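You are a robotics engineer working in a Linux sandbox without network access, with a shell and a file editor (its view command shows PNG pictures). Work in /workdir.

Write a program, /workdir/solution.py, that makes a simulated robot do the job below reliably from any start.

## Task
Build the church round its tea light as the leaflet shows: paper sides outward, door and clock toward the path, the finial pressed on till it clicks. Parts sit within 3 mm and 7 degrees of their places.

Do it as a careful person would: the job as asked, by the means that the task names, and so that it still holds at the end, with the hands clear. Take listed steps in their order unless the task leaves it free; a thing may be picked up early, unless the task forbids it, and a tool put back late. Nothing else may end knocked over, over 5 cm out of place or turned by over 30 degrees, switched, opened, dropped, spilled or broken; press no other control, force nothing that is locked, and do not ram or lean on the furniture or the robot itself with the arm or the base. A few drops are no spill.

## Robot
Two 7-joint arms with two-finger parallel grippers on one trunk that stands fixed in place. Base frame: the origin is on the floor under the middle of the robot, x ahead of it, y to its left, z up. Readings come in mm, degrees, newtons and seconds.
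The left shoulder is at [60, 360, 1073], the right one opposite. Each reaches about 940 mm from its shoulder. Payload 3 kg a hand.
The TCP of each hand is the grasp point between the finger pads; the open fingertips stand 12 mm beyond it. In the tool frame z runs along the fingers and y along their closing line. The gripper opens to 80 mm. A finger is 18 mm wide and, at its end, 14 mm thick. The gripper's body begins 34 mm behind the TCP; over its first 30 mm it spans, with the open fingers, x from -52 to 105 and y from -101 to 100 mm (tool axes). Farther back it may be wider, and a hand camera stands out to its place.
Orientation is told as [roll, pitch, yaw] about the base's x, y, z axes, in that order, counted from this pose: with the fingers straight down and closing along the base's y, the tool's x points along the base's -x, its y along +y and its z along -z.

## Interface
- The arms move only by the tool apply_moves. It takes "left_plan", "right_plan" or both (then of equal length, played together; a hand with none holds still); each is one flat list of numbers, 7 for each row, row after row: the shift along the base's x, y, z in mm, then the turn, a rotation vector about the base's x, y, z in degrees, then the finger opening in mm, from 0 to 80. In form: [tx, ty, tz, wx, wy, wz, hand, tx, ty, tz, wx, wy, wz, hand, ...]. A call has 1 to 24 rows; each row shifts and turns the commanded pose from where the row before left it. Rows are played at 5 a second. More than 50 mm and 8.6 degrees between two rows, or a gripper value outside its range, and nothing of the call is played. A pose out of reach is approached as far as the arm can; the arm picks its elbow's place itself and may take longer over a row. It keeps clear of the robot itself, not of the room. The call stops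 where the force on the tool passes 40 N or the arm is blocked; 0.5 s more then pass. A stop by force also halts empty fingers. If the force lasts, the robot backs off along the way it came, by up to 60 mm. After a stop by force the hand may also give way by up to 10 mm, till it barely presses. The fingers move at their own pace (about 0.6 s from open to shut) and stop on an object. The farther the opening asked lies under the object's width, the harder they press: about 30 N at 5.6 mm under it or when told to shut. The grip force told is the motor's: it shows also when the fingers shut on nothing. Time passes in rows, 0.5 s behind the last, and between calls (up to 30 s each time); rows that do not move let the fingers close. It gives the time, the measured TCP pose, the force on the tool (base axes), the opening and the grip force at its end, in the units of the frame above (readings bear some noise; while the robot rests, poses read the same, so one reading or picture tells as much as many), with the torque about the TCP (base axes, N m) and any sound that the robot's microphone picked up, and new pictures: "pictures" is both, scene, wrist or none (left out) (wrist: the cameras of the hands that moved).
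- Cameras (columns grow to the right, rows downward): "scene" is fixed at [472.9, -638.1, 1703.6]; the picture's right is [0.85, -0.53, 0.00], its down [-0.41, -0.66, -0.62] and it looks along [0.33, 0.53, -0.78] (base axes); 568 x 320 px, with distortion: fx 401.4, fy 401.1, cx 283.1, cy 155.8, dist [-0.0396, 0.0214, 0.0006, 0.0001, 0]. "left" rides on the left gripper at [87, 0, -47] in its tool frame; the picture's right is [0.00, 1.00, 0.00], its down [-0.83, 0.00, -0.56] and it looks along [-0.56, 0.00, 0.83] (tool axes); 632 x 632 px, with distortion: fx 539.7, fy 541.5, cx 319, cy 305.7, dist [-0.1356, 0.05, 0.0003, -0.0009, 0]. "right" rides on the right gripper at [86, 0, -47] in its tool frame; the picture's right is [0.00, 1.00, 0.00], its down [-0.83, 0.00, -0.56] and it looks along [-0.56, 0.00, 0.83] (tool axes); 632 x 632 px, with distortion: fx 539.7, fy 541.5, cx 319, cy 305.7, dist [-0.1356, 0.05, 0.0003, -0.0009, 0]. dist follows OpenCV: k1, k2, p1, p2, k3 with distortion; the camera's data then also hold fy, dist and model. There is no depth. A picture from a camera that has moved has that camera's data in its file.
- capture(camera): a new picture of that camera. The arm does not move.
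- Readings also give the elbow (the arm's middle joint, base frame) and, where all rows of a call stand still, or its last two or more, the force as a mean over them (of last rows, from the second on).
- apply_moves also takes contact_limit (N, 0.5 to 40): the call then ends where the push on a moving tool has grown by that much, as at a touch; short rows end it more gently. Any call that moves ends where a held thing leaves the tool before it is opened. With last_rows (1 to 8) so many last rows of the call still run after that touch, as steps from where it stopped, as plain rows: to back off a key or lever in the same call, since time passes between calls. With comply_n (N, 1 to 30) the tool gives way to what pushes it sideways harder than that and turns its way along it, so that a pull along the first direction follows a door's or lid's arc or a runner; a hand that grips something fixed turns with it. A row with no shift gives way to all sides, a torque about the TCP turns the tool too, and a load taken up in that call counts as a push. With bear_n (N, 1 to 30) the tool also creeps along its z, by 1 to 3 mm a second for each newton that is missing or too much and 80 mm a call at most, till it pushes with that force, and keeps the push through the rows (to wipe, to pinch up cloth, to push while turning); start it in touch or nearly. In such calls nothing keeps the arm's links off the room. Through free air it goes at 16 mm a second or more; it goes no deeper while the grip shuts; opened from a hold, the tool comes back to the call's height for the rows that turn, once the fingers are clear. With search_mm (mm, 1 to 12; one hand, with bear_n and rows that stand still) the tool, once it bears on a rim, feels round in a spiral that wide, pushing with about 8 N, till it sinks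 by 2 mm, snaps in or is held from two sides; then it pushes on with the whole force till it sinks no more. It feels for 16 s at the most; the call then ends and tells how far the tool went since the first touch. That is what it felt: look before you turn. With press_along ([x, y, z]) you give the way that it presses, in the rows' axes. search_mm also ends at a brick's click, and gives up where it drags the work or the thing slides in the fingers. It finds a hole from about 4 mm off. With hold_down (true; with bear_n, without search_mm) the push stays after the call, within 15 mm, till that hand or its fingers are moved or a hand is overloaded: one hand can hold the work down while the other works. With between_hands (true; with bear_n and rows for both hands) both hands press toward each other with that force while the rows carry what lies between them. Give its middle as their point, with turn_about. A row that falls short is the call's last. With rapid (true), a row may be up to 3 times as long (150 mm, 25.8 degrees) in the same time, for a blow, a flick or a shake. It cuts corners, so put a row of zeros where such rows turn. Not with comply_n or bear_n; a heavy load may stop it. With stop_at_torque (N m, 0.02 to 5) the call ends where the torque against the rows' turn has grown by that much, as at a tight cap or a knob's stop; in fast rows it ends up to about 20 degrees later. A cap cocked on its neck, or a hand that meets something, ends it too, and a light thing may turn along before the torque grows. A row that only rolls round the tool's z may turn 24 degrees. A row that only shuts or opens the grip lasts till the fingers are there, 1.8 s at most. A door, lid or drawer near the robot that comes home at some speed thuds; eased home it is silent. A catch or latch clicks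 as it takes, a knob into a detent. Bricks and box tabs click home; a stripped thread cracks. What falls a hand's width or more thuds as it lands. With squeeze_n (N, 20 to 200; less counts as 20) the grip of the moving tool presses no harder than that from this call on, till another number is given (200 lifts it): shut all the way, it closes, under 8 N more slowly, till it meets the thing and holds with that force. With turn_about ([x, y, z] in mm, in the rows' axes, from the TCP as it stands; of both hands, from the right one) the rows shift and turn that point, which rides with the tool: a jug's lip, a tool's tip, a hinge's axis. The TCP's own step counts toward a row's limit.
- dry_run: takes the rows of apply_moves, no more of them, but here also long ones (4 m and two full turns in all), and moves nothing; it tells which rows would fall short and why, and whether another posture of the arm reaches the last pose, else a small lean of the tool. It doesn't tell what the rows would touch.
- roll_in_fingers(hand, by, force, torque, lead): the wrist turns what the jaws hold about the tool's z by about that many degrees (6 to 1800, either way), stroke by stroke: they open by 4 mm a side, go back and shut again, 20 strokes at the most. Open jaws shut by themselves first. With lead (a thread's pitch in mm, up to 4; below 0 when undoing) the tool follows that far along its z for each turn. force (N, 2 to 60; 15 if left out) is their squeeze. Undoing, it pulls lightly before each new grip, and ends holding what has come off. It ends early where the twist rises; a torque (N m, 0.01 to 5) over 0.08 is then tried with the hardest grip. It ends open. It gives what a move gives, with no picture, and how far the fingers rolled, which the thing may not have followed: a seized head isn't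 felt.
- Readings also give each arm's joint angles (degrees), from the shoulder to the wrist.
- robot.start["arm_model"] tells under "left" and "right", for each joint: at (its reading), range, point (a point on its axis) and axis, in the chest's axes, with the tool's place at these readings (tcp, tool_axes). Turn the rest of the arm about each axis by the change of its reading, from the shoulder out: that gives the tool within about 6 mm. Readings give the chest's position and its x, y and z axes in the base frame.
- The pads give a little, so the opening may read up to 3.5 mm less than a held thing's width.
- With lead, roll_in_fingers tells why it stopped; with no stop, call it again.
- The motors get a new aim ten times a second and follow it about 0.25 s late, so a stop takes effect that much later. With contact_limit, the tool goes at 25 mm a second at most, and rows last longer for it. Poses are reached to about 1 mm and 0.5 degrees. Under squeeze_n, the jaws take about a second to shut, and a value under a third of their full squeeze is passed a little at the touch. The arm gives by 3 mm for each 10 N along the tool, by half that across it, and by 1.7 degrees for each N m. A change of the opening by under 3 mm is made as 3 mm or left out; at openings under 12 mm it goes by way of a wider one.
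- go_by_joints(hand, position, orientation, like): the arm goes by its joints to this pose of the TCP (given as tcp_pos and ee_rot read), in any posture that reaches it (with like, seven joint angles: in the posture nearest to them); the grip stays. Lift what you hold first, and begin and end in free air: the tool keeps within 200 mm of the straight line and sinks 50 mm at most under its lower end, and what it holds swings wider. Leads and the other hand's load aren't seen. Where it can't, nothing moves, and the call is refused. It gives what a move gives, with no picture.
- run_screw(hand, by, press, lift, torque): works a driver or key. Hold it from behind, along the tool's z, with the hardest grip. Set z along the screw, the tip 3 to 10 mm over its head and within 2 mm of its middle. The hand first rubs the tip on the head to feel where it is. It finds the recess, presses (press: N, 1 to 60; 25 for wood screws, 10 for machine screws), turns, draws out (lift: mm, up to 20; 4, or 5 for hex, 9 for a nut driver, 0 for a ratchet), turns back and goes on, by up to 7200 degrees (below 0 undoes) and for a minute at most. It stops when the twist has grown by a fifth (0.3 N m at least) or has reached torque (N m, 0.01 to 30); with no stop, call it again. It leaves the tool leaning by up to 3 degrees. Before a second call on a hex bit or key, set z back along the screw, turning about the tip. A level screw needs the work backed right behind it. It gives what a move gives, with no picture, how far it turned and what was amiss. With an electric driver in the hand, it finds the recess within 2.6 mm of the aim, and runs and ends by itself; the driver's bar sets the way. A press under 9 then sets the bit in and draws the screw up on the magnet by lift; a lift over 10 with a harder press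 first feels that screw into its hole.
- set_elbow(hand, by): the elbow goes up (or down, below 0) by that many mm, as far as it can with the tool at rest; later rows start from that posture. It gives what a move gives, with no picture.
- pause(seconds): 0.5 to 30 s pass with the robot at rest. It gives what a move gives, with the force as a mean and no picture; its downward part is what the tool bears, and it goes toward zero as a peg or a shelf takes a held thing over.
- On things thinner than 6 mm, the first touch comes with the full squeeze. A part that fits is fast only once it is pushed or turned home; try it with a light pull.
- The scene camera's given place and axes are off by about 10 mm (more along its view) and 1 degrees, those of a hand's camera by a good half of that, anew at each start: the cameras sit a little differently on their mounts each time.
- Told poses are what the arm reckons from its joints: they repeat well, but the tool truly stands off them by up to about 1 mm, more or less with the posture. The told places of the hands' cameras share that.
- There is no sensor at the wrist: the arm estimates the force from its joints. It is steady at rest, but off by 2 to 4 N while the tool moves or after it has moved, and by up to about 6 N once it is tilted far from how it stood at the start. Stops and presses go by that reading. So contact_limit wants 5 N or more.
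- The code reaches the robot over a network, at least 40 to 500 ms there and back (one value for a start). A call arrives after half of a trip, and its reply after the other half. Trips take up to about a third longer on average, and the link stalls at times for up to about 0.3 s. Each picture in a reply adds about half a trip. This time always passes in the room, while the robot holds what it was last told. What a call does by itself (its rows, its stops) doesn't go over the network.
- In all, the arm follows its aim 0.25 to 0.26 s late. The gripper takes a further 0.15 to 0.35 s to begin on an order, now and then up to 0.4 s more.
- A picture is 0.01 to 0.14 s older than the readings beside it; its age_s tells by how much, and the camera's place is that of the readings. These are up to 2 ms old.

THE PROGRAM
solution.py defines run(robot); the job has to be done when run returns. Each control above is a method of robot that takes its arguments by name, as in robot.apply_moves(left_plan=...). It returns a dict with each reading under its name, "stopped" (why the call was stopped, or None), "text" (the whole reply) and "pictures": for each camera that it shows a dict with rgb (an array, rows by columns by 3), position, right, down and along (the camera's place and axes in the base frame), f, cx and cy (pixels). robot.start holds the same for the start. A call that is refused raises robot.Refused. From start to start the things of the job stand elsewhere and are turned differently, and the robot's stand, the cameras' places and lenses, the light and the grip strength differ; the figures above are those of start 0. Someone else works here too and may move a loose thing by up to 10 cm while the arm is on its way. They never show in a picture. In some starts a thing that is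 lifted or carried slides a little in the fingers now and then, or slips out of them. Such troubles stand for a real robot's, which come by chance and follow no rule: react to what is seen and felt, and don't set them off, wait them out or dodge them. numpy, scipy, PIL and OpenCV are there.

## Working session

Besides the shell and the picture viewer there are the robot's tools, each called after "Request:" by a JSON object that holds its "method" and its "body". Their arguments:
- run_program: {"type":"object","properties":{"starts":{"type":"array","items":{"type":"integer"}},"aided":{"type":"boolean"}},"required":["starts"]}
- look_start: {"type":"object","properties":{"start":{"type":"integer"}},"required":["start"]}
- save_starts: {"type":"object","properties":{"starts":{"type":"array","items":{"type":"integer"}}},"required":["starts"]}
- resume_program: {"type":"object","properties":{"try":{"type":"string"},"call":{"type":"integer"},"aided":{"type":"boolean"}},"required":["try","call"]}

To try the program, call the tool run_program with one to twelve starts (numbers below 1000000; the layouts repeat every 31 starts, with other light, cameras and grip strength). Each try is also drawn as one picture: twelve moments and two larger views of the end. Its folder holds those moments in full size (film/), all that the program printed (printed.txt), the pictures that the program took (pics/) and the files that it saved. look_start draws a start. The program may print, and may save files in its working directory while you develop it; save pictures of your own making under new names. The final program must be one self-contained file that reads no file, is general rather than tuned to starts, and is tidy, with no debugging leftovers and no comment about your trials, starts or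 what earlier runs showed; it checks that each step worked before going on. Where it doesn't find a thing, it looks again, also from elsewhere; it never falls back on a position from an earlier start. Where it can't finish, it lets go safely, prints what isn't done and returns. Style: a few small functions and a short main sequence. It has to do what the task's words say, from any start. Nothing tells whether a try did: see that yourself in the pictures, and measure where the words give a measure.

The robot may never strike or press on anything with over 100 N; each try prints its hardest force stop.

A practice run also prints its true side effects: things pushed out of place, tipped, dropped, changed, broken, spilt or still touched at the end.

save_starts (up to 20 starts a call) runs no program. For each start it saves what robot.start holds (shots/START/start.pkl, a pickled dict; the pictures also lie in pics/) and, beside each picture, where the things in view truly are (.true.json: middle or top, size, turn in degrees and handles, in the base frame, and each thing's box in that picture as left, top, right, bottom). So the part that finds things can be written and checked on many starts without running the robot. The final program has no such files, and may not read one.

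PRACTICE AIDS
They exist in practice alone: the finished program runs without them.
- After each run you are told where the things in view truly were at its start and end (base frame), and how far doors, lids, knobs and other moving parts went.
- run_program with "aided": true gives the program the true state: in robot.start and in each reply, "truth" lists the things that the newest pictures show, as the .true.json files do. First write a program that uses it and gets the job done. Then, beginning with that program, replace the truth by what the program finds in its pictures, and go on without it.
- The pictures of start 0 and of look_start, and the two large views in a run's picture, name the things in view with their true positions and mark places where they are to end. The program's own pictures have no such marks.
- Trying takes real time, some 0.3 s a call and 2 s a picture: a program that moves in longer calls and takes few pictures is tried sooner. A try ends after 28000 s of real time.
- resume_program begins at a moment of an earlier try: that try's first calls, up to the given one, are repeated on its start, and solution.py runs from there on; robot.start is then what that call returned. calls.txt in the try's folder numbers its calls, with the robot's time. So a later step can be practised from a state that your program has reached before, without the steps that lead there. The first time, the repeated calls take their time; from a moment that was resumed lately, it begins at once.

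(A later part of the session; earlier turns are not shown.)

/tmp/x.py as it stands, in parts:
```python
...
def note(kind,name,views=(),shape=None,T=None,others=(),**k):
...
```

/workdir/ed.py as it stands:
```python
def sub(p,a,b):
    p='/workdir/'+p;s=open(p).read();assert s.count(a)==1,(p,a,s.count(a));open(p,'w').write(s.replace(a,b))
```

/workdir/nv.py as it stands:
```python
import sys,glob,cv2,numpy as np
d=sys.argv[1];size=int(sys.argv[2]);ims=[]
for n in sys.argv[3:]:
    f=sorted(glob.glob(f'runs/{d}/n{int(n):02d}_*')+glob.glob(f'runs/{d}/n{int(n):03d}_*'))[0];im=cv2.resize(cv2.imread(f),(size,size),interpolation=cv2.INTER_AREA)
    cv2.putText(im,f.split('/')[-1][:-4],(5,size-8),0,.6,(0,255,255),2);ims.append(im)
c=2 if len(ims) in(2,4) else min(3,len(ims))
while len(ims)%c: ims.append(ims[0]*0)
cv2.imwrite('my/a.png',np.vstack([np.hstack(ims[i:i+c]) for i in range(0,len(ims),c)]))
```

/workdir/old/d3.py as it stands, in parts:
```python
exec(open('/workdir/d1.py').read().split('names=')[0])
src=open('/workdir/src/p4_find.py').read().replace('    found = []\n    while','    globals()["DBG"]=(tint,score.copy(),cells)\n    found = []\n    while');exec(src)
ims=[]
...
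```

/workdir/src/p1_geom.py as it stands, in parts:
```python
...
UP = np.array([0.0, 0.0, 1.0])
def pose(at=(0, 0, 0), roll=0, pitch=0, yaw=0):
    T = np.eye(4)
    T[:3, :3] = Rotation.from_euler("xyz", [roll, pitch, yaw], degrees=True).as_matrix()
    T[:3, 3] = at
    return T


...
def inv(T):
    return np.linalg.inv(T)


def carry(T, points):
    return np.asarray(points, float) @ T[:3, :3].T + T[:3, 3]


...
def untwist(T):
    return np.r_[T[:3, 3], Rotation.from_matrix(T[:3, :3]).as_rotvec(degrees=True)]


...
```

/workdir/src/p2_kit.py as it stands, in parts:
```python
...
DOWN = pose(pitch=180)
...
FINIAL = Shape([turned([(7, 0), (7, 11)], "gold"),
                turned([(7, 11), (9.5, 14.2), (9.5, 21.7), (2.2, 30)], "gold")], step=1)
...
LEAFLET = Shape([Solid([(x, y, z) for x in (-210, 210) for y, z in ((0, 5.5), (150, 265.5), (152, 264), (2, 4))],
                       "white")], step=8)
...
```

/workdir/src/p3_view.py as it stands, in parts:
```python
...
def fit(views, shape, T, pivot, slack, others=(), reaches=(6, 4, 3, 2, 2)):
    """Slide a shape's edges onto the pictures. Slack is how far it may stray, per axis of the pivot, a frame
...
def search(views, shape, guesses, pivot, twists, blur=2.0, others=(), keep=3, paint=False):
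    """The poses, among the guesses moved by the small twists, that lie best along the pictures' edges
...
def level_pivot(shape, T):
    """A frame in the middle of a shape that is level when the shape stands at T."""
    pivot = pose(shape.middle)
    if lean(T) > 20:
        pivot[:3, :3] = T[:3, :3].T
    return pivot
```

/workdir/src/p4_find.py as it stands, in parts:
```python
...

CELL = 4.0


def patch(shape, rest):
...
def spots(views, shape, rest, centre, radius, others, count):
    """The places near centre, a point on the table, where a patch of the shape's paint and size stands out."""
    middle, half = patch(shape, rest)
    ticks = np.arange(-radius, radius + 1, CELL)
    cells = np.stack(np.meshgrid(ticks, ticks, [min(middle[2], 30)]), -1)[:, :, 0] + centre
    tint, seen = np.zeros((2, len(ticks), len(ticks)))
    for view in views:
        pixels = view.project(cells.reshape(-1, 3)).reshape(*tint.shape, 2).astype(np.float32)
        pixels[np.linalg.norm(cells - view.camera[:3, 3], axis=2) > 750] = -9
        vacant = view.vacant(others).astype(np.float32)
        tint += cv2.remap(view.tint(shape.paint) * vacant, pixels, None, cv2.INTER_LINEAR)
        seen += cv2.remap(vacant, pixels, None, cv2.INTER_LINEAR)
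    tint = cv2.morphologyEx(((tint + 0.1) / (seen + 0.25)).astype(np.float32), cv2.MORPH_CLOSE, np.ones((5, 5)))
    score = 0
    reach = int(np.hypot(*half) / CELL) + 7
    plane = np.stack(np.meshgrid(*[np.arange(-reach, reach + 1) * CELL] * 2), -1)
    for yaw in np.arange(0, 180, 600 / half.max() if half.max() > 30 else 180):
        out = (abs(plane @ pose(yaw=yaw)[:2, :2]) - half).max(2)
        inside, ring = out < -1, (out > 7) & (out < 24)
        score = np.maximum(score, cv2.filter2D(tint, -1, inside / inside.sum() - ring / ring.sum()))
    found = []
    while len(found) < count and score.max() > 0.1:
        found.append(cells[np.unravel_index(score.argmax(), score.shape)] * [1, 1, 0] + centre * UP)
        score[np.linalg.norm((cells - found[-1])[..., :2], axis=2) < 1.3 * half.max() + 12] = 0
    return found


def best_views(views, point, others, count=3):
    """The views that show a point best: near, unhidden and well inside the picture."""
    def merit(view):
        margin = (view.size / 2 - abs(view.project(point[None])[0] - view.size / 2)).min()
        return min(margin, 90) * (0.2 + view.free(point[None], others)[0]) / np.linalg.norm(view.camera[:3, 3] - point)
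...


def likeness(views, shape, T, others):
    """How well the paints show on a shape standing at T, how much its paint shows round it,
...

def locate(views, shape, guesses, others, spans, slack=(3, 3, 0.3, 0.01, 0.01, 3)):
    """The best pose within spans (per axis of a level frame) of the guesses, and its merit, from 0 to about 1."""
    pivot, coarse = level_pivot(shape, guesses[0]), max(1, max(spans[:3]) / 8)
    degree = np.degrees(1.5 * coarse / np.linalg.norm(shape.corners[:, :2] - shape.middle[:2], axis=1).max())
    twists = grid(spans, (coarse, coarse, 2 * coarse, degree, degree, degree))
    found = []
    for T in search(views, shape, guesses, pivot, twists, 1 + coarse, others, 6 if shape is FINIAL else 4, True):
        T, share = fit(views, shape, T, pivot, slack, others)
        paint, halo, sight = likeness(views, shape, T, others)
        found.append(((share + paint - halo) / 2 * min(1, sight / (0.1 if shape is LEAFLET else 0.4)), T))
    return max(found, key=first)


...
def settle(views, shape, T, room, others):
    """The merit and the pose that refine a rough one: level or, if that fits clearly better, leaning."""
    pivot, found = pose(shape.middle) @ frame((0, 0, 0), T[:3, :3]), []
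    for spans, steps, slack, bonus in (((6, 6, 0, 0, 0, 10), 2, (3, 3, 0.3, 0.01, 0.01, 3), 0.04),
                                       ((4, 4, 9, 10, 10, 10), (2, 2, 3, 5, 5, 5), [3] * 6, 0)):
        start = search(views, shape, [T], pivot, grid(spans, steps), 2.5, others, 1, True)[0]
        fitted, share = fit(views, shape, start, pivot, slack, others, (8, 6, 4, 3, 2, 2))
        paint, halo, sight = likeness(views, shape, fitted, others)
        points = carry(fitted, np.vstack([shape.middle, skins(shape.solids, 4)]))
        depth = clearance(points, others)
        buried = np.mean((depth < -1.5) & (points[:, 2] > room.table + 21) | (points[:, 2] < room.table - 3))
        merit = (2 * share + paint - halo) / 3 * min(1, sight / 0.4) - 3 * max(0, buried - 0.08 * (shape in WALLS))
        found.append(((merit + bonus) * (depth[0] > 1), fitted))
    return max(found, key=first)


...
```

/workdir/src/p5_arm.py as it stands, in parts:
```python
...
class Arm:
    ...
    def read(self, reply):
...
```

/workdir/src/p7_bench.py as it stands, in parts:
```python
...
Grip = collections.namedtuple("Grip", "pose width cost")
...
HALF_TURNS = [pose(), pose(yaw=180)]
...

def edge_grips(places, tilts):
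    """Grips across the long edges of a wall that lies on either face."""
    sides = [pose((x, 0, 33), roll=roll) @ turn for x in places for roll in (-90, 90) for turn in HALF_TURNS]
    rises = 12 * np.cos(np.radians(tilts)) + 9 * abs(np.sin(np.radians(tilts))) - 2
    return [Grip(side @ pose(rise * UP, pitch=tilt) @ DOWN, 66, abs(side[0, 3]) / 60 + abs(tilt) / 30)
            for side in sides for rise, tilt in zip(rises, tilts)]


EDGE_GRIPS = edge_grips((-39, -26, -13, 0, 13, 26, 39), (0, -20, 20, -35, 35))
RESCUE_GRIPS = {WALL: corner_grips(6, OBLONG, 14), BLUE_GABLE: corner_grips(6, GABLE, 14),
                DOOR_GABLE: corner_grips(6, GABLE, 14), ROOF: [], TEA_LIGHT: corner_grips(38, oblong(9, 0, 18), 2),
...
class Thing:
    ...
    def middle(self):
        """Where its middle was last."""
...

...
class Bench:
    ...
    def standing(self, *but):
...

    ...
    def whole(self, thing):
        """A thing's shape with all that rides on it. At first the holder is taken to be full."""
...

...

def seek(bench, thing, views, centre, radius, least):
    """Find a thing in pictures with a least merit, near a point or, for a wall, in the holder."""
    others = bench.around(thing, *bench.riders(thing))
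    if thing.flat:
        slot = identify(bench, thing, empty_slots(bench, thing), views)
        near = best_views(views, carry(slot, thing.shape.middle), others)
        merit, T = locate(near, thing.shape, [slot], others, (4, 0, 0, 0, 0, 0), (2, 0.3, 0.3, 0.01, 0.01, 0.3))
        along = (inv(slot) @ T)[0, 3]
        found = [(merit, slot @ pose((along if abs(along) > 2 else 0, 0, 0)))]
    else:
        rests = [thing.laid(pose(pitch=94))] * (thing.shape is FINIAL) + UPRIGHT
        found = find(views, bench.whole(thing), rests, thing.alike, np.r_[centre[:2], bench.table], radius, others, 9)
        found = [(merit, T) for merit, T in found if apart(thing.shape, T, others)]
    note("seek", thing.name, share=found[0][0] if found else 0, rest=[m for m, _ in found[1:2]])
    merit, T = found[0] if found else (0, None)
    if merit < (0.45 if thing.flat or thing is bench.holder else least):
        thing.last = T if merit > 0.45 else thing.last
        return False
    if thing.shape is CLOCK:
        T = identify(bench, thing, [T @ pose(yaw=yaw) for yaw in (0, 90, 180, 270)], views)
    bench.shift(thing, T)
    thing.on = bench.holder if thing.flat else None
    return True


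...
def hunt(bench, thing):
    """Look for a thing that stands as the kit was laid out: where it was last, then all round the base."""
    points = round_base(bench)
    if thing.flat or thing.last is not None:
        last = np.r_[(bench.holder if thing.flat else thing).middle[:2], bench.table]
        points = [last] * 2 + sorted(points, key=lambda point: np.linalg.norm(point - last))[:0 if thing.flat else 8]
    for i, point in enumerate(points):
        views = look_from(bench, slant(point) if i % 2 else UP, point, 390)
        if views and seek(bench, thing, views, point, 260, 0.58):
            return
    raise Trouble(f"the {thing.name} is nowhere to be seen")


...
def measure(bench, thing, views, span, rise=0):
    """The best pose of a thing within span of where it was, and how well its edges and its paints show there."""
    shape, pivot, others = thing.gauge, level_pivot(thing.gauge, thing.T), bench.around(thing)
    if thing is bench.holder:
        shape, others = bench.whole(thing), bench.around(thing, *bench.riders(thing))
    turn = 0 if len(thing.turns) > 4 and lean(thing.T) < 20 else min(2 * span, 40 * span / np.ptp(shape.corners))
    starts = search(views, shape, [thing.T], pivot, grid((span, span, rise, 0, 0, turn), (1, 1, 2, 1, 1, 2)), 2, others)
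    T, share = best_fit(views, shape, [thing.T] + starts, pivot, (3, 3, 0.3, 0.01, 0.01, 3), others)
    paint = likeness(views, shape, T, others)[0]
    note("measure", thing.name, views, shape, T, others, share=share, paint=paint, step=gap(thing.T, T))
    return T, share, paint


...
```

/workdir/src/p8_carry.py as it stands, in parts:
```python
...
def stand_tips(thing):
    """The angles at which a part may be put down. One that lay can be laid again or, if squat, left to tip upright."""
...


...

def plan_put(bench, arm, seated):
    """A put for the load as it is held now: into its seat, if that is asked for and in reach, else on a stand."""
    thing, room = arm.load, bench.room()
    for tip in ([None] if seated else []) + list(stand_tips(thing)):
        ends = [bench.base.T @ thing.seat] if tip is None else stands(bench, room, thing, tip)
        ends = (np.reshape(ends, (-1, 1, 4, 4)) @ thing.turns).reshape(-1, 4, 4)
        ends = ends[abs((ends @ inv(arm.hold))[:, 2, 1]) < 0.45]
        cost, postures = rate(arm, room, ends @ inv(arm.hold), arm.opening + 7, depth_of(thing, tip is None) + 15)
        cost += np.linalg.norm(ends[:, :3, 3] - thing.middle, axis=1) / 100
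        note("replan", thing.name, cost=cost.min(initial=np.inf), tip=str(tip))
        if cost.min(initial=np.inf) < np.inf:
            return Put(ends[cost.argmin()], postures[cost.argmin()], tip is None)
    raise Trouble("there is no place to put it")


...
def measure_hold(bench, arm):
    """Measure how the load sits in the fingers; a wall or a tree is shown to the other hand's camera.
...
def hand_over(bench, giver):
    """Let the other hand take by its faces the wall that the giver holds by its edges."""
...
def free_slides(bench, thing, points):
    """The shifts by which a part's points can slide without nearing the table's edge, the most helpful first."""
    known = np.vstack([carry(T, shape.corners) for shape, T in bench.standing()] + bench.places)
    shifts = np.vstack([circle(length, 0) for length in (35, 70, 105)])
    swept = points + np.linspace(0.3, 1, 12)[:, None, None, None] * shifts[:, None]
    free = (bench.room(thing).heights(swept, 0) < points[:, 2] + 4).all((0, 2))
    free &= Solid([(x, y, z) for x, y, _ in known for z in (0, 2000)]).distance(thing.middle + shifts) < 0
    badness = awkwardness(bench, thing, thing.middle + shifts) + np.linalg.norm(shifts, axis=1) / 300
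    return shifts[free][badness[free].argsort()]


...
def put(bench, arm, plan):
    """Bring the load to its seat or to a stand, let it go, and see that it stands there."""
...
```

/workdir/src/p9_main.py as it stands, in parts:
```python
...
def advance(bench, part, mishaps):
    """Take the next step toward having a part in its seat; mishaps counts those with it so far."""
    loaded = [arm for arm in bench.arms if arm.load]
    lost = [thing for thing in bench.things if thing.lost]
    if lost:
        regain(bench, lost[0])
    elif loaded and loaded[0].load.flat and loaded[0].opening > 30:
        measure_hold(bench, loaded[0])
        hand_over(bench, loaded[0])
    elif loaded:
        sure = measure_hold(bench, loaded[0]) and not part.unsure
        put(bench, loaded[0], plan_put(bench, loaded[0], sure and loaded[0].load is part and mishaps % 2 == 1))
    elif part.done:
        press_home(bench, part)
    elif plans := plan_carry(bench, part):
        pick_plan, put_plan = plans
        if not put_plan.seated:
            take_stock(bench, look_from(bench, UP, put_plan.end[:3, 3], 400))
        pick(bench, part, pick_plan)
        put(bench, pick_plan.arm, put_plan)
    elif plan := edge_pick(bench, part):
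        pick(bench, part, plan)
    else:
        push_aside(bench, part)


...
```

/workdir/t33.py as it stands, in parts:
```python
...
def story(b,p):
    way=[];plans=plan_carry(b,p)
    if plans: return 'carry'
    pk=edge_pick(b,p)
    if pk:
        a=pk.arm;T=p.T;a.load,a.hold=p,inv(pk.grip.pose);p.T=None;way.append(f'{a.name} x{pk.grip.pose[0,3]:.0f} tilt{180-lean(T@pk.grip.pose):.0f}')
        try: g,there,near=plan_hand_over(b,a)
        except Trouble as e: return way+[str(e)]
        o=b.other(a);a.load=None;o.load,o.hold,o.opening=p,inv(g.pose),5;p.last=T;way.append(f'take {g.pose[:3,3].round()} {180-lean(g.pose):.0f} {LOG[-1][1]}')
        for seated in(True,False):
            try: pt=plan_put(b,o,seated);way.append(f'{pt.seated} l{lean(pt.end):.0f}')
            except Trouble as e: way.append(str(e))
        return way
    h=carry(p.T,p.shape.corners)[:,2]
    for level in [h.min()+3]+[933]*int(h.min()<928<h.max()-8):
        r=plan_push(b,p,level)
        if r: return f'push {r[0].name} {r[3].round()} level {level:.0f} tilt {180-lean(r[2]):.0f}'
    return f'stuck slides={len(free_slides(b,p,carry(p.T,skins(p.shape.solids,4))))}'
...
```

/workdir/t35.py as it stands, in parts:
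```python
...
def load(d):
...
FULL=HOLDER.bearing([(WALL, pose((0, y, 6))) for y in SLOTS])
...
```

```bash
cd /workdir && python3 - <<'E'
from ed import sub
sub('src/p4_find.py','''def locate(views, shape, guesses, others, spans, slack=(3, 3, 0.3, 0.01, 0.01, 3)):
    """The best pose within spans (per axis of a level frame) of the guesses, and its merit, from 0 to about 1."""
''','''def judge(views, shape, T, others, slack=LEVEL):
    """The merit, from 0 to about 1, and the pose of the fit that starts at T."""
    T, share = fit(views, shape, T, level_pivot(shape, T), slack, others)
    paint, halo, sight = likeness(views, shape, T, others)
    return (share + paint - halo) / 2 * min(1, sight / (0.1 if shape is LEAFLET else 0.4)), T


def locate(views, shape, guesses, others, spans, slack=LEVEL):
    """The merit and the pose that are best within spans (per axis of a level frame) of the guesses."""
''')
sub('src/p4_find.py','''    found = []
    for T in search(views, shape, guesses, pivot, twists, 1 + coarse, others, 6 if shape is FINIAL else 4, True):
        T, share = fit(views, shape, T, pivot, slack, others)
        paint, halo, sight = likeness(views, shape, T, others)
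        found.append(((share + paint - halo) / 2 * min(1, sight / (0.1 if shape is LEAFLET else 0.4)), T))
    return max(found, key=first)
''','''    starts = search(views, shape, guesses, pivot, twists, 1 + coarse, others, 6 if shape is FINIAL else 4, True)
    return max((judge(views, shape, T, others, slack) for T in starts), key=first)
''')
sub('src/p4_find.py','CELL = 4.0\n','CELL = 4.0\nLEVEL = (3, 3, 0.3, 0.01, 0.01, 3)\n')
sub('src/p4_find.py','2, (3, 3, 0.3, 0.01, 0.01, 3), 0.04)','2, LEVEL, 0.04)')
sub('src/p7_bench.py','pivot, (3, 3, 0.3, 0.01, 0.01, 3), others)','pivot, LEVEL, others)')
sub('src/p7_bench.py','''    note("seek", thing.name''','''    if thing is bench.holder and found:
        found = [across_slots(views, bench.whole(thing), found[0][1], others)]
    note("seek", thing.name''')
sub('src/p7_bench.py','''def seek(bench''','''def across_slots(views, shape, T, others):
    """The best fit of the holder near T, which may have caught the other edges of the thin walls."""
    near = best_views(views, carry(T, shape.middle), others) or views
    return max((judge(near, shape, T @ pose((0, y, 0)), others) for y in range(-12, 13, 3)), key=first)


def seek(bench''')
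sub('src/p7_bench.py','''        if views and seek(bench, thing, views, point, 260, 0.58):''','''        if views and thing.flat:
            seek(bench, bench.holder, views, point, 260, 0.58)
        if views and seek(bench, thing, views, point, 260, 0.58):''')
sub('src/p8_carry.py','for shape, T in bench.standing()] + bench.places)','for shape, T in bench.standing(thing)] + bench.places)')
s=open('src/p7_bench.py').read()
a=s.index('def edge_grips');b=s.index('RESCUE_GRIPS =')
s=s[:a]+'''def edge_grips(places, tilts, depths):
    """Grips across the long edges of a wall that lies on either face, with the fingertips depths under its middle."""
    sides = [pose((x, 0, 33), roll=roll) @ turn for x in places for roll in (-90, 90) for turn in HALF_TURNS]
    rises = 12 * np.cos(np.radians(tilts)) + 9 * abs(np.sin(np.radians(tilts)))
    return [Grip(side @ pose((rise - depth) * UP, pitch=tilt) @ DOWN, 66, abs(side[0, 3]) / 40 + abs(tilt) / 15 - depth)
            for side in sides for rise, tilt in zip(rises, tilts) for depth in depths]


EDGE_GRIPS = edge_grips((-39, -26, -13, 0, 13, 26, 39), (0, -15, 15, -30, 30), (0, 1, 2, 3, 4.5))
'''+s[b:]
open('src/p7_bench.py','w').write(s)
E
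grep -n "^14[2-9] \|^15[0-4] " runs/048_start13/moves.txt | cut -c1-200 | sed 's/\[[-0-9., ]*\] \[[-0-9., ]*\] \(\[[-0-9., ]*\]\)/&/' ; python3 nv.py 048_start13 520 23 24 27
```

```text
163:142 go_by left 302.6 [329.8, 519.2, 1300.0] [-0.1, 0.1, 0.2] [-30.9, -40.2, 0.2, 121.5, 0.2, 98.9, -30.5] 14.6 [1.7, 3.4, 2.2]  
164:143 apply right 304.1 [329.9, -520.1, 1300.2] [0.1, -0.1, 0.0] [-30.7, -40.3, 0.0, 121.6, 0.1, 98.6, -30.7] 74.0 [1.3, -1.0, 0.9]  
165:144 go_by right 306.4 [598.2, -294.8, 1252.1] [-1.1, -9.1, 29.6] [6.4, -8.8, -0.3, 104.3, 2.6, 75.7, -23.9] 74.0 [1.1, -0.2, 0.8]  
166:145 go_by right 309.2 [593.0, 142.6, 1112.5] [-0.2, -18.3, 56.8] [43.1, 22.3, -0.7, 87.4, 5.7, 52.7, -17.0] 74.0 [1.1, 0.5, 0.7]  
167:146 go_by right 311.0 [592.4, 144.0, 1061.8] [-0.2, -18.2, 56.8] [42.9, 24.3, -0.2, 91.9, 5.9, 46.2, -17.5] 74.0 [2.1, -0.5, 0.4]  
168:147 apply right 314.2 [593.1, 143.4, 1002.4] [-0.2, -18.3, 56.8] [42.4, 27.7, 0.4, 95.6, 6.3, 39.1, -18.2] 74.0 [1.4, -0.3, 1.7]  
169:148 apply right 315.3 [593.0, 143.4, 1002.5] [-0.2, -18.3, 56.8] [42.4, 27.7, 0.4, 95.6, 6.3, 39.1, -18.2] 74.0 [1.6, -0.2, 1.6]  
171:149 apply right 317.8 [592.7, 143.3, 982.2] [-0.2, -18.2, 56.8] [42.3, 29.1, 0.7, 96.5, 6.4, 36.8, -18.5] 74.0 [2.2, -0.5, 0.8]  
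172:150 apply right 320.1 [593.0, 143.6, 942.2] [0.3, -18.2, 57.1] [41.4, 32.5, 1.7, 97.3, 7.1, 32.9, -19.9] 74.0 [1.0, 1.2, -0.5]  
173:151 apply right 321.2 [592.6, 143.4, 937.9] [-0.2, -18.3, 56.8] [41.9, 32.7, 1.2, 97.7, 6.6, 31.9, -19.0] 74.0 [0.9, -0.2, 0.5]  
174:152 apply right 323.4 [592.6, 143.4, 937.7] [-0.2, -18.3, 56.8] [41.9, 32.7, 1.2, 97.7, 6.6, 31.9, -19.0] 65.3 [1.0, -0.3, 0.5]  
175:153 apply right 326.1 [593.0, 143.1, 1001.8] [-0.3, -18.3, 57.4] [41.6, 27.7, 1.4, 95.7, 5.8, 38.9, -18.6] 4.5 [1.1, 0.2, 0.6]  stopped in row 7 (right hand): the held thing left the tool; the com
176:154 apply right 327.2 [593.0, 143.0, 1002.1] [-0.3, -18.4, 57.3] [41.6, 27.7, 1.4, 95.7, 5.8, 38.9, -18.6] 14.0 [1.5, -0.1, 1.3]  
```

View /workdir/my/a.png

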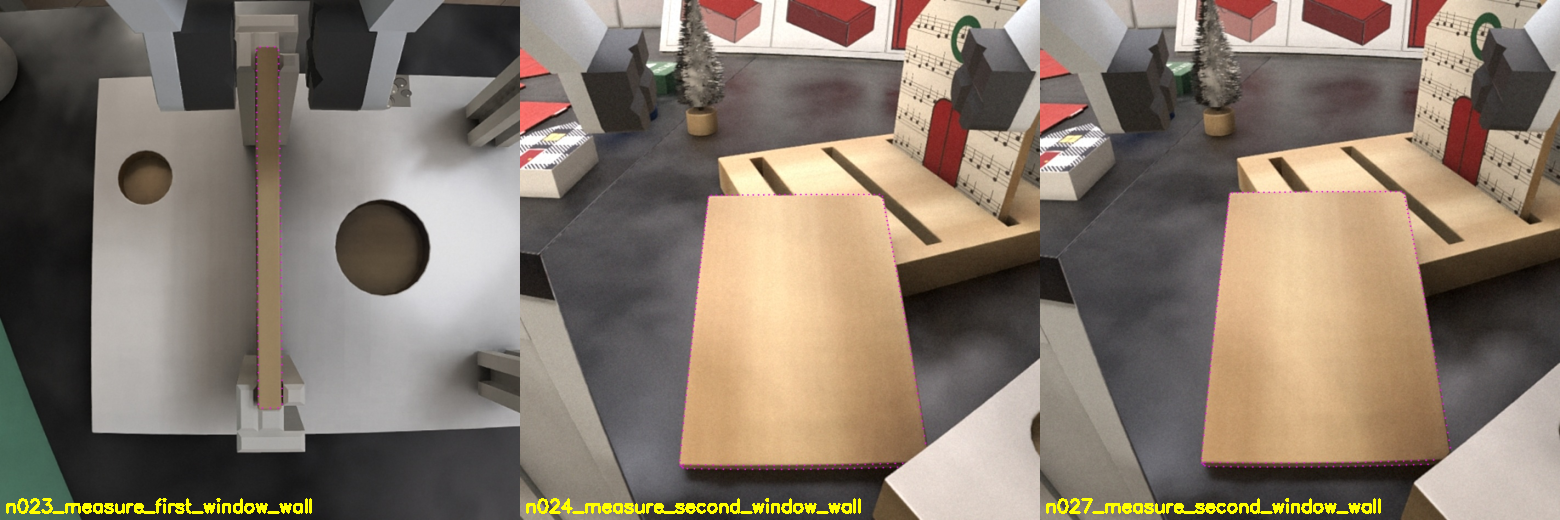

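```bash
cd /workdir && python3 - <<'E'
from ed import sub
sub('src/p8_carry.py','''def plan_put(bench, arm, seated):
    """A put for the load as it is held now: into its seat, if that is asked for and in reach, else on a stand."""
    thing, room = arm.load, bench.room()
    for tip in ([None] if seated else []) + list(stand_tips(thing)):
''','''def plan_put(bench, arm, due, seat_first):
    """A put for the load as it is held now: on a stand or, if it is due there, into its seat."""
    thing, room, seat = arm.load, bench.room(), [None] * due
    for tip in (*seat, *stand_tips(thing)) if seat_first else (*stand_tips(thing), *seat):
''')
sub('src/p9_main.py','''    elif loaded and loaded[0].load.flat and loaded[0].opening > 30:
        measure_hold(bench, loaded[0])
        hand_over(bench, loaded[0])
    elif loaded:
        sure = measure_hold(bench, loaded[0]) and not part.unsure
        put(bench, loaded[0], plan_put(bench, loaded[0], sure and loaded[0].load is part and mishaps % 2 == 1))
''','''    elif arm:
        due = bool(measure_hold(bench, arm)) and arm.load is part and not part.unsure
        if arm.load.flat and arm.opening > 30:
            hand_over(bench, arm)
        else:
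            put(bench, arm, plan_put(bench, arm, due, mishaps % 2 == 1))
''')
sub('src/p9_main.py','loaded = [arm for arm in bench.arms if arm.load]','arm = next((arm for arm in bench.arms if arm.load), None)')
E
sed -i 's/plan_put(b,o,seated)/plan_put(b,o,True,seated)/' t33.py
cat > t36.py <<'E'
exec(open('t35.py').read().split("if __name__")[0])
for d in list(H)[:8]:
    views,others,table,T0=load(d);T0[2,3]=table
    if T0 is None: continue
    r=[across_slots(views,FULL,T0@pose((0,dy,0)),others) for dy in (-5.7,6.3)]
    print(d,[(round(m,2),untwist(inv(T0)@T)[1].round(1)) for m,T in r])
E
python3 t36.py & python3 t33.py 11 16 17 19 30 31 34 | cut -c1-200; wait; sed -i 's/t0+600/t0+330/' x_fw.py; sh mk.sh x_fw.py
```

```text
048_start10 [(np.float64(0.83), np.float64(-0.7)), (np.float64(0.83), np.float64(-0.7))]
048_start13 [(np.float64(0.87), np.float64(-0.0)), (np.float64(0.86), np.float64(0.1))]
048_start2 [(np.float64(0.85), np.float64(0.3)), (np.float64(0.85), np.float64(0.3))]
048_start8 [(np.float64(0.88), np.float64(0.1)), (np.float64(0.88), np.float64(0.1))]
043_start242 [(np.float64(0.87), np.float64(0.4)), (np.float64(0.87), np.float64(0.4))]
11 second window wall 63 push left [ -9. -34.   0.] level 933 tilt 0 3
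16 first window wall 89 push left [-68.  18.   0.] level 932 tilt 0 1
17 second window wall 100 ['right x39 tilt14', "take [-21.   0.  60.] 50 {'cost': np.float64(2.3051692487582924), 'n': 138}", 'False l0', 'False l0'] 3
19 first window wall 93 ['right x-39 tilt18', "take [21.  0. 60.] 50 {'cost': np.float64(2.3051124541458154), 'n': 138}", 'False l0', 'False l0'] 3
30 first window wall 89 ['left x13 tilt2', "take [-21.   0.  60.] 50 {'cost': np.float64(2.2910289706900135), 'n': 108}", 'True l0', 'True l0'] 2
31 first window wall 88 ['left x-39 tilt15', "take [ 0.  0. 57.] 15 {'cost': np.float64(4.749456774758372), 'n': 150}", 'True l0', 'True l0'] 2
34 first window wall 46 stuck slides=8 2
2300 lines
Traceback (most recent call last):
  File "/workdir/t36.py", line 3, in <module>
    views,others,table,T0=load(d);T0[2,3]=table
                                  ~~^^^^^
TypeError: 'NoneType' object does not support item assignment
```

Request:
{"method": "run_program", "body": {"starts": [2,10,5], "aided": true}}

```text
start 2: the program ran to its end; ended at 920 s after 433 calls; force stops 0; side effects: none; picture: runs/049_start2/film.png
truly, at the start (base frame, mm): church base middle [652.0, -32.0, 951.0], turned -90.0 degrees; battery tea light middle [707.0, -375.0, 928.0], turned 99.0 degrees; window wall middle [593.0, 178.0, 949.0], turned -93.0 degrees; window wall middle [635.0, 175.0, 949.0], turned -93.0 degrees; red door gable middle [677.0, 173.0, 975.0], turned -93.0 degrees; blue window gable middle [719.0, 171.0, 975.0], turned -93.0 degrees; church roof middle [748.0, -209.0, 955.0], turned -71.0 degrees; clock block middle [559.0, -210.0, 929.0], turned -61.0 degrees; belfry middle [575.0, -284.0, 934.0], turned 117.0 degrees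; spire middle [660.0, -319.0, 941.0], turned 104.0 degrees; snowy tree middle [796.0, 113.0, 957.0], turned -48.0 degrees; snowy tree middle [754.0, 278.0, 957.0], turned -147.0 degrees; finial middle [817.0, -359.0, 919.0], turned -12.0 degrees; wall holder middle [656.0, 174.0, 919.0], turned -93.0 degrees; house ornament middle [551.0, 354.0, 919.0], turned -40.0 degrees
truly, at the end (base frame, mm): church base middle [652.0, -32.0, 951.0], turned -90.0 degrees; battery tea light middle [707.0, -375.0, 928.0], turned 99.0 degrees; window wall middle [606.0, 281.0, 913.0], turned 177.0 degrees; window wall middle [652.0, -80.0, 963.0], turned 0.0 degrees; red door gable middle [677.0, 173.0, 975.0], turned -93.0 degrees; blue window gable middle [719.0, 171.0, 975.0], turned -93.0 degrees; church roof middle [748.0, -209.0, 955.0], turned -71.0 degrees; clock block middle [559.0, -210.0, 929.0], turned -61.0 degrees; belfry middle [575.0, -284.0, 934.0], turned 117.0 degrees; spire middle [660.0, -319.0, 941.0], turned 104.0 degrees; snowy tree middle [796.0, 113.0, 957.0], turned -48.0 degrees; snowy tree middle [754.0, 278.0, 957.0], turned -147.0 degrees; finial middle [817.0, -359.0, 919.0], turned -12.0 degrees; red mailer front wall middle [325.0, 558.0, 911.0], turned to 0.0 degrees (shut 90.0, open 0.0); red mailer right front ear middle [409.0, 475.0, 911.0], turned to -0.0 degrees (shut 90.0, open 0.0); red mailer middle [387.0, 620.0, 911.0], turned -45.0 degrees
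truly, parts that move: red mailer front wall turns from 90 (shut) to 0 (open) degrees: 0 at the start, 0 to 0 on the way, 0 at the end; red mailer back wall turns from 90 (shut) to 0 (open) degrees: -0 at the start, -0 to -0 on the way, -0 at the end; red mailer right back ear turns from 90 (shut) to 0 (open) degrees: 0 at the start, 0 to 0 on the way, 0 at the end; red mailer right front ear turns from 90 (shut) to 0 (open) degrees: -0 at the start, -0 to -0 on the way, -0 at the end; red mailer right inner wall turns from 90 (shut) to 0 (open) degrees: 0 at the start, 0 to 0 on the way, 0 at the end

start 10: the program ran to its end; ended at 533 s after 242 calls; force stops 0; side effects: none; picture: runs/049_start10/film.png
truly, at the start (base frame, mm): church base middle [652.0, -32.0, 951.0], turned -90.0 degrees; battery tea light middle [568.0, -199.0, 928.0], turned -75.0 degrees; window wall middle [677.0, 170.0, 949.0], turned -64.0 degrees; window wall middle [715.0, 189.0, 949.0], turned -64.0 degrees; red door gable middle [753.0, 207.0, 975.0], turned -64.0 degrees; blue window gable middle [790.0, 225.0, 975.0], turned -64.0 degrees; church roof middle [742.0, -223.0, 955.0], turned -73.0 degrees; clock block middle [843.0, -432.0, 929.0], turned -59.0 degrees; belfry middle [639.0, -315.0, 934.0], turned -156.0 degrees; spire middle [862.0, -349.0, 941.0], turned -43.0 degrees; snowy tree middle [639.0, 302.0, 957.0], turned 86.0 degrees; snowy tree middle [788.0, 388.0, 957.0], turned -77.0 degrees; finial middle [572.0, -287.0, 919.0], turned -101.0 degrees; wall holder middle [734.0, 198.0, 919.0], turned -64.0 degrees; house ornament middle [551.0, 354.0, 919.0], turned -40.0 degrees
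truly, at the end (base frame, mm): church base middle [652.0, -32.0, 951.0], turned -90.0 degrees; battery tea light middle [568.0, -199.0, 928.0], turned -75.0 degrees; window wall middle [651.0, 16.0, 963.0], turned -180.0 degrees; window wall middle [652.0, -79.0, 963.0], turned 0.0 degrees; red door gable middle [753.0, 207.0, 975.0], turned -64.0 degrees; blue window gable middle [790.0, 225.0, 975.0], turned -64.0 degrees; church roof middle [742.0, -223.0, 955.0], turned -73.0 degrees; clock block middle [843.0, -432.0, 929.0], turned -59.0 degrees; belfry middle [639.0, -315.0, 934.0], turned -156.0 degrees; spire middle [862.0, -349.0, 941.0], turned -43.0 degrees; snowy tree middle [639.0, 302.0, 957.0], turned 86.0 degrees; snowy tree middle [788.0, 388.0, 957.0], turned -77.0 degrees; finial middle [572.0, -287.0, 919.0], turned -101.0 degrees; red mailer front wall middle [325.0, 558.0, 911.0], turned to 0.0 degrees (shut 90.0, open 0.0); red mailer right front ear middle [409.0, 475.0, 911.0], turned to -0.0 degrees (shut 90.0, open 0.0); red mailer middle [387.0, 620.0, 911.0], turned -45.0 degrees
truly, parts that move: red mailer front wall turns from 90 (shut) to 0 (open) degrees: 0 at the start, 0 to 0 on the way, 0 at the end; red mailer left front ear turns from 90 (shut) to 0 (open) degrees: -0 at the start, -0 to -0 on the way, -0 at the end; red mailer right inner wall turns from 90 (shut) to 0 (open) degrees: 0 at the start, 0 to 0 on the way, 0 at the end; red mailer right front ear turns from 90 (shut) to 0 (open) degrees: -0 at the start, -0 to -0 on the way, -0 at the end

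start 5: the program ran to its end; ended at 587 s after 276 calls; force stops 0; side effects: none; picture: runs/049_start5/film.png
truly, at the start (base frame, mm): church base middle [652.0, -32.0, 951.0], turned -90.0 degrees; battery tea light middle [561.0, -189.0, 928.0], turned 66.0 degrees; window wall middle [592.0, 180.0, 949.0], turned -83.0 degrees; window wall middle [633.0, 185.0, 949.0], turned -83.0 degrees; red door gable middle [675.0, 190.0, 975.0], turned -83.0 degrees; blue window gable middle [717.0, 195.0, 975.0], turned -83.0 degrees; church roof middle [780.0, -270.0, 955.0], turned 27.0 degrees; clock block middle [611.0, -252.0, 929.0], turned -55.0 degrees; belfry middle [663.0, -340.0, 934.0], turned 85.0 degrees; spire middle [870.0, -414.0, 941.0], turned 7.0 degrees; snowy tree middle [835.0, 270.0, 957.0], turned -42.0 degrees; snowy tree middle [754.0, 313.0, 957.0], turned 164.0 degrees; finial middle [728.0, -411.0, 919.0], turned 50.0 degrees; wall holder middle [654.0, 187.0, 919.0], turned -83.0 degrees; house ornament middle [552.0, 354.0, 919.0], turned -40.0 degrees
truly, at the end (base frame, mm): church base middle [652.0, -32.0, 951.0], turned -90.0 degrees; battery tea light middle [561.0, -189.0, 928.0], turned 66.0 degrees; window wall middle [652.0, 16.0, 963.0], turned 180.0 degrees; window wall middle [652.0, -80.0, 963.0], turned 0.0 degrees; red door gable middle [675.0, 190.0, 975.0], turned -83.0 degrees; blue window gable middle [717.0, 195.0, 975.0], turned -83.0 degrees; church roof middle [780.0, -270.0, 955.0], turned 27.0 degrees; clock block middle [611.0, -252.0, 929.0], turned -55.0 degrees; belfry middle [663.0, -340.0, 934.0], turned 85.0 degrees; spire middle [870.0, -414.0, 941.0], turned 7.0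 degrees; snowy tree middle [835.0, 270.0, 957.0], turned -42.0 degrees; snowy tree middle [754.0, 313.0, 957.0], turned 164.0 degrees; finial middle [728.0, -411.0, 919.0], turned 50.0 degrees; red mailer front wall middle [325.0, 558.0, 911.0], turned to 0.0 degrees (shut 90.0, open 0.0); red mailer right front ear middle [410.0, 475.0, 911.0], turned to -0.0 degrees (shut 90.0, open 0.0); red mailer middle [387.0, 620.0, 911.0], turned -45.0 degrees
truly, parts that move: red mailer right front ear turns from 90 (shut) to 0 (open) degrees: -0 at the start, -0 to -0 on the way, -0 at the end; red mailer right inner wall turns from 90 (shut) to 0 (open) degrees: 0 at the start, 0 to 0 on the way, 0 at the end; red mailer front wall turns from 90 (shut) to 0 (open) degrees: 0 at the start, 0 to 0 on the way, 0 at the end; red mailer right wall top turns from 90 (shut) to 0 (open) degrees: 0 at the start, 0 to 0 on the way, 0 at the end
```

```bash
cd /workdir; for s in 2 10 5; do echo "== $s"; grep -v "^   down\|^   mouth\|stock\|leaflet\|mount" runs/049_start$s/log.txt | sed -n '/^dropped/,$p' | cut -c1-120 | head -48 | tr -s ' ' | paste -sd'|' | cut -c1-1900; done
```

```text
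== 2
dropped at [603. 249. 965.]| 18 rummage 0.97 | 19 closer 0.99 73.41 [591.5 297.9 913.1] |plan first window wall 96 l 2.64 30.0 False| 20 measure 0.93 0.84 [0.3 0. ] | grip 5.6 | 21 hold 0.88 [-0.1 2. -0.4] | 22 measure 0.89 0.84 [0.7 0.1] | 23 measure 0.74 0.38 [0.1 0.1] |push second window wall 134 left [24.7 24.7 0. ] 0.0|TROUBLE second window wall 146 it is out of reach| 24 rummage 0.95 | 25 closer 0.96 90.27 [607.8 314.3 913.2] | 26 measure 0.93 0.98 [0.8 0.1] |TROUBLE second window wall 182 the fingers met something| 27 rummage 0.89 | 28 closer 0.96 90.47 [607.9 314.2 913.5] | 29 measure 0.94 0.98 [0.4 0.2] |TROUBLE second window wall 216 the fingers met something| 30 rummage 0.93 | 31 closer 0.94 89.93 [607.7 314.4 913.3] | 32 measure 0.98 0.98 [0.6 0. ] |TROUBLE second window wall 251 the fingers met something| 33 rummage 0.93 | 34 closer 0.93 89.74 [607.7 314.4 913.2] | 35 measure 0.98 0.98 [0.8 0.1] |TROUBLE second window wall 286 the fingers met something| 36 rummage 0.94 | 37 closer 0.98 90.23 [603.7 248.5 913.1] | 38 measure 0.91 0.98 [0.5 0.1] |TROUBLE second window wall 322 the fingers met something| 39 rummage 0.93 | 40 closer 0.95 90.01 [603.8 248.4 912.9] | 41 measure 0.94 0.98 [0.7 0. ] |TROUBLE second window wall 357 the fingers met something| 42 rummage 0.93 | 43 closer 0.94 90.01 [607.8 314.3 913.3] | 44 measure 0.98 0.98 [0.7 0. ] |TROUBLE second window wall 393 the fingers met something| 45 rummage 0.95 | 46 closer 0.94 90.31 [603.8 248.5 913.7] | 47 measure 0.98 0.98 [0.3 0.1] |TROUBLE second window wall 428 the fingers met something|Not done second window wall: the fingers met something|cpu 278
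== 10
dropped at [613. 166. 965.]| 18 rummage 0.91 | 19 closer 0.93 88.52 [574.8 132.7 912.1] |plan first window wall 105 l 2.76 30.0 False| 20 measure 0.96 0.91 [0.8 0.1] | grip 5.6 | 21 hold 0.92 [ 0.4 -3.4 0.7] | 22 measure 0.92 0.86 [1.7 0.1] | 23 measure 0.59 0.29 [0.3 0.1] | 24 measure 0.86 0.28 [2.3 0.1] | 25 measure 0.85 0.97 [1.2 0.1] | grip 65.5 | 26 hold 0.83 [-0.7 1. -1. ] | meet 4.95 138.0 | taken 5.6 [-5.8 3. 2.4] | 27 hold 0.99 [-0.4 -0.1 -0.4] |replan second window wall 180 inf 0|replan second window wall 180 2.48 -90| 28 hold 0.93 [ 0.1 0.1 -0.6] | 29 measure 0.99 0.95 [0.4 0. ] | OFF [0.5 0.7 0.1] tilt 90|plan second window wall 201 l 2.89 40.0 False| 30 measure 0.87 0.96 [0.5 0. ] | grip 5.6 | 31 hold 0.86 [-0.1 -1.9 1.1] | 32 measure 0.93 0.7 [1. 0.] | 33 measure 0.84 0.62 [0.3 0.2] |cpu 79
== 5
dropped at [642. 273. 961.]| 18 rummage 0.99 | 19 closer 1.0 89.96 [644.9 315.6 912.2] |plan first window wall 98 l 2.66 30.0 False| 20 measure 0.96 0.87 [0.5 0.1] | grip 5.6 | 21 hold 0.89 [ 0.6 -3.1 1.5] | 22 measure 0.93 0.91 [1. 0.1] | 23 measure 0.89 0.43 [0.4 0.1] |push second window wall 137 left [-35. 0. 0.] 45.0|TROUBLE second window wall 150 it is out of reach| 24 rummage 0.98 | 25 closer 1.0 90.05 [617.5 257.9 912. ] | 26 measure 0.95 0.94 [0.4 0.2] | grip 65.4 | 27 hold 0.87 [ 0.3 -0.8 0.2] | meet 6.39 78.0 | taken 5.6 [ 3.6 1.8 -1.5] | 28 hold 0.97 [0.2 0.3 0.3] |replan second window wall 207 inf 0|replan second window wall 207 inf -90|replan second window wall 207 1.81 90| 29 hold 0.92 [ 1.3 -0.2 1. ] | 30 measure 0.94 0.03 [0.9 0. ] | OFF [1. 0.2 0.1] tilt 90|plan second window wall 232 l 2.32 15.0 False| 31 measure 0.86 0.96 [0.6 0.1] | grip 5.6 | 32 hold 0.91 [-0.2 0.3 0.6] | 33 measure 0.96 0.02 [0.2 0. ] | 34 measure 0.97 0.28 [0.5 0.2] |cpu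 101
```

```bash
cd /workdir && ls runs | tail -8 && wc -l src/*.py && ls runs/049_start2 && tail -60 runs/049_start2/log.txt | cut -c1-220
```

```text
047_start261
048_start10
048_start13
048_start2
048_start8
049_start10
049_start2
049_start5
   212 src/p1_geom.py
    85 src/p2_kit.py
   214 src/p3_view.py
   283 src/p4_find.py
   187 src/p5_arm.py
   114 src/p6_plan.py
   507 src/p7_bench.py
   440 src/p8_carry.py
   112 src/p9_main.py
  2154 total
calls.txt
cases.pkl
film
film.png
kept.pkl
log.txt
moves.txt
n000_base_base.jpg
n001_cal_base.jpg
n002_cal_base.jpg
n003_cal_base.jpg
n004_cal_base.jpg
n005_tips_tips.jpg
n006_tips_tips.jpg
n007_tips_tips.jpg
n008_tips_tips.jpg
n009_cal_base.jpg
n010_cal_base.jpg
n011_cal_base.jpg
n012_cal_base.jpg
n013_tips_tips.jpg
n014_tips_tips.jpg
n015_tips_tips.jpg
n016_tips_tips.jpg
n017_measure_wall_holder.jpg
n018_rummage_first_window_wall.jpg
n019_closer_first_window_wall.jpg
n020_measure_wall_holder.jpg
n021_hold_first_window_wall.jpg
n022_measure_base.jpg
n023_measure_first_window_wall.jpg
n024_rummage_second_window_wall.jpg
n025_closer_second_window_wall.jpg
n026_measure_second_window_wall.jpg
n027_rummage_second_window_wall.jpg
n028_closer_second_window_wall.jpg
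n029_measure_second_window_wall.jpg
n030_rummage_second_window_wall.jpg
n031_closer_second_window_wall.jpg
n032_measure_second_window_wall.jpg
n033_rummage_second_window_wall.jpg
n034_closer_second_window_wall.jpg
n035_measure_second_window_wall.jpg
n036_rummage_second_window_wall.jpg
n037_closer_second_window_wall.jpg
n038_measure_second_window_wall.jpg
n039_rummage_second_window_wall.jpg
n040_closer_second_window_wall.jpg
n041_measure_second_window_wall.jpg
n042_rummage_second_window_wall.jpg
n043_closer_second_window_wall.jpg
n044_measure_second_window_wall.jpg
n045_rummage_second_window_wall.jpg
n046_closer_second_window_wall.jpg
n047_measure_second_window_wall.jpg
pics
printed.txt
solution.py
tape.pkl
  18 rummage 0.97 
  19 closer 0.99 73.41 [591.5 297.9 913.1] 
plan first window wall 96 l 2.64 30.0 False
  20 measure 0.93 0.84 [0.3 0. ] 
   stock second window wall 1.0 1.0 0.94 False 
   stock second tree 1.0 1.0 0.55 False 
   grip 5.6 
  21 hold 0.88 [-0.1  2.  -0.4] 
  22 measure 0.89 0.84 [0.7 0.1] 
   mouth 7.0 -0.5 
   down 0.03 0.7 True 
  23 measure 0.74 0.38 [0.1 0.1] 
push second window wall 134 left [24.7 24.7  0. ] 0.0
TROUBLE second window wall 146 it is out of reach
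   stock second tree 3.0 1.0 0.71 False 
  24 rummage 0.95 
  25 closer 0.96 90.27 [607.8 314.3 913.2] 
  26 measure 0.93 0.98 [0.8 0.1] 
TROUBLE second window wall 182 the fingers met something
   stock second tree 3.0 1.0 0.67 False 
  27 rummage 0.89 
  28 closer 0.96 90.47 [607.9 314.2 913.5] 
  29 measure 0.94 0.98 [0.4 0.2] 
TROUBLE second window wall 216 the fingers met something
   stock first tree 2.0 1.0 0.56 False 
   stock second tree 3.0 1.0 0.67 False 
  30 rummage 0.93 
  31 closer 0.94 89.93 [607.7 314.4 913.3] 
  32 measure 0.98 0.98 [0.6 0. ] 
TROUBLE second window wall 251 the fingers met something
   stock first tree 2.0 1.0 0.59 False 
   stock second tree 3.0 1.0 0.7 False 
  33 rummage 0.93 
  34 closer 0.93 89.74 [607.7 314.4 913.2] 
  35 measure 0.98 0.98 [0.8 0.1] 
TROUBLE second window wall 286 the fingers met something
   stock second tree 3.0 1.0 0.71 False 
  36 rummage 0.94 
  37 closer 0.98 90.23 [603.7 248.5 913.1] 
  38 measure 0.91 0.98 [0.5 0.1] 
TROUBLE second window wall 322 the fingers met something
   stock second tree 3.0 1.0 0.71 False 
  39 rummage 0.93 
  40 closer 0.95 90.01 [603.8 248.4 912.9] 
  41 measure 0.94 0.98 [0.7 0. ] 
TROUBLE second window wall 357 the fingers met something
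   stock first tree 2.0 1.0 0.61 False 
   stock second tree 3.0 1.0 0.68 False 
  42 rummage 0.93 
  43 closer 0.94 90.01 [607.8 314.3 913.3] 
  44 measure 0.98 0.98 [0.7 0. ] 
TROUBLE second window wall 393 the fingers met something
   stock first tree 2.0 1.0 0.55 False 
   stock second tree 3.0 1.0 0.7 False 
  45 rummage 0.95 
  46 closer 0.94 90.31 [603.8 248.5 913.7] 
  47 measure 0.98 0.98 [0.3 0.1] 
TROUBLE second window wall 428 the fingers met something
Not done second window wall: the fingers met something
cpu 278
```

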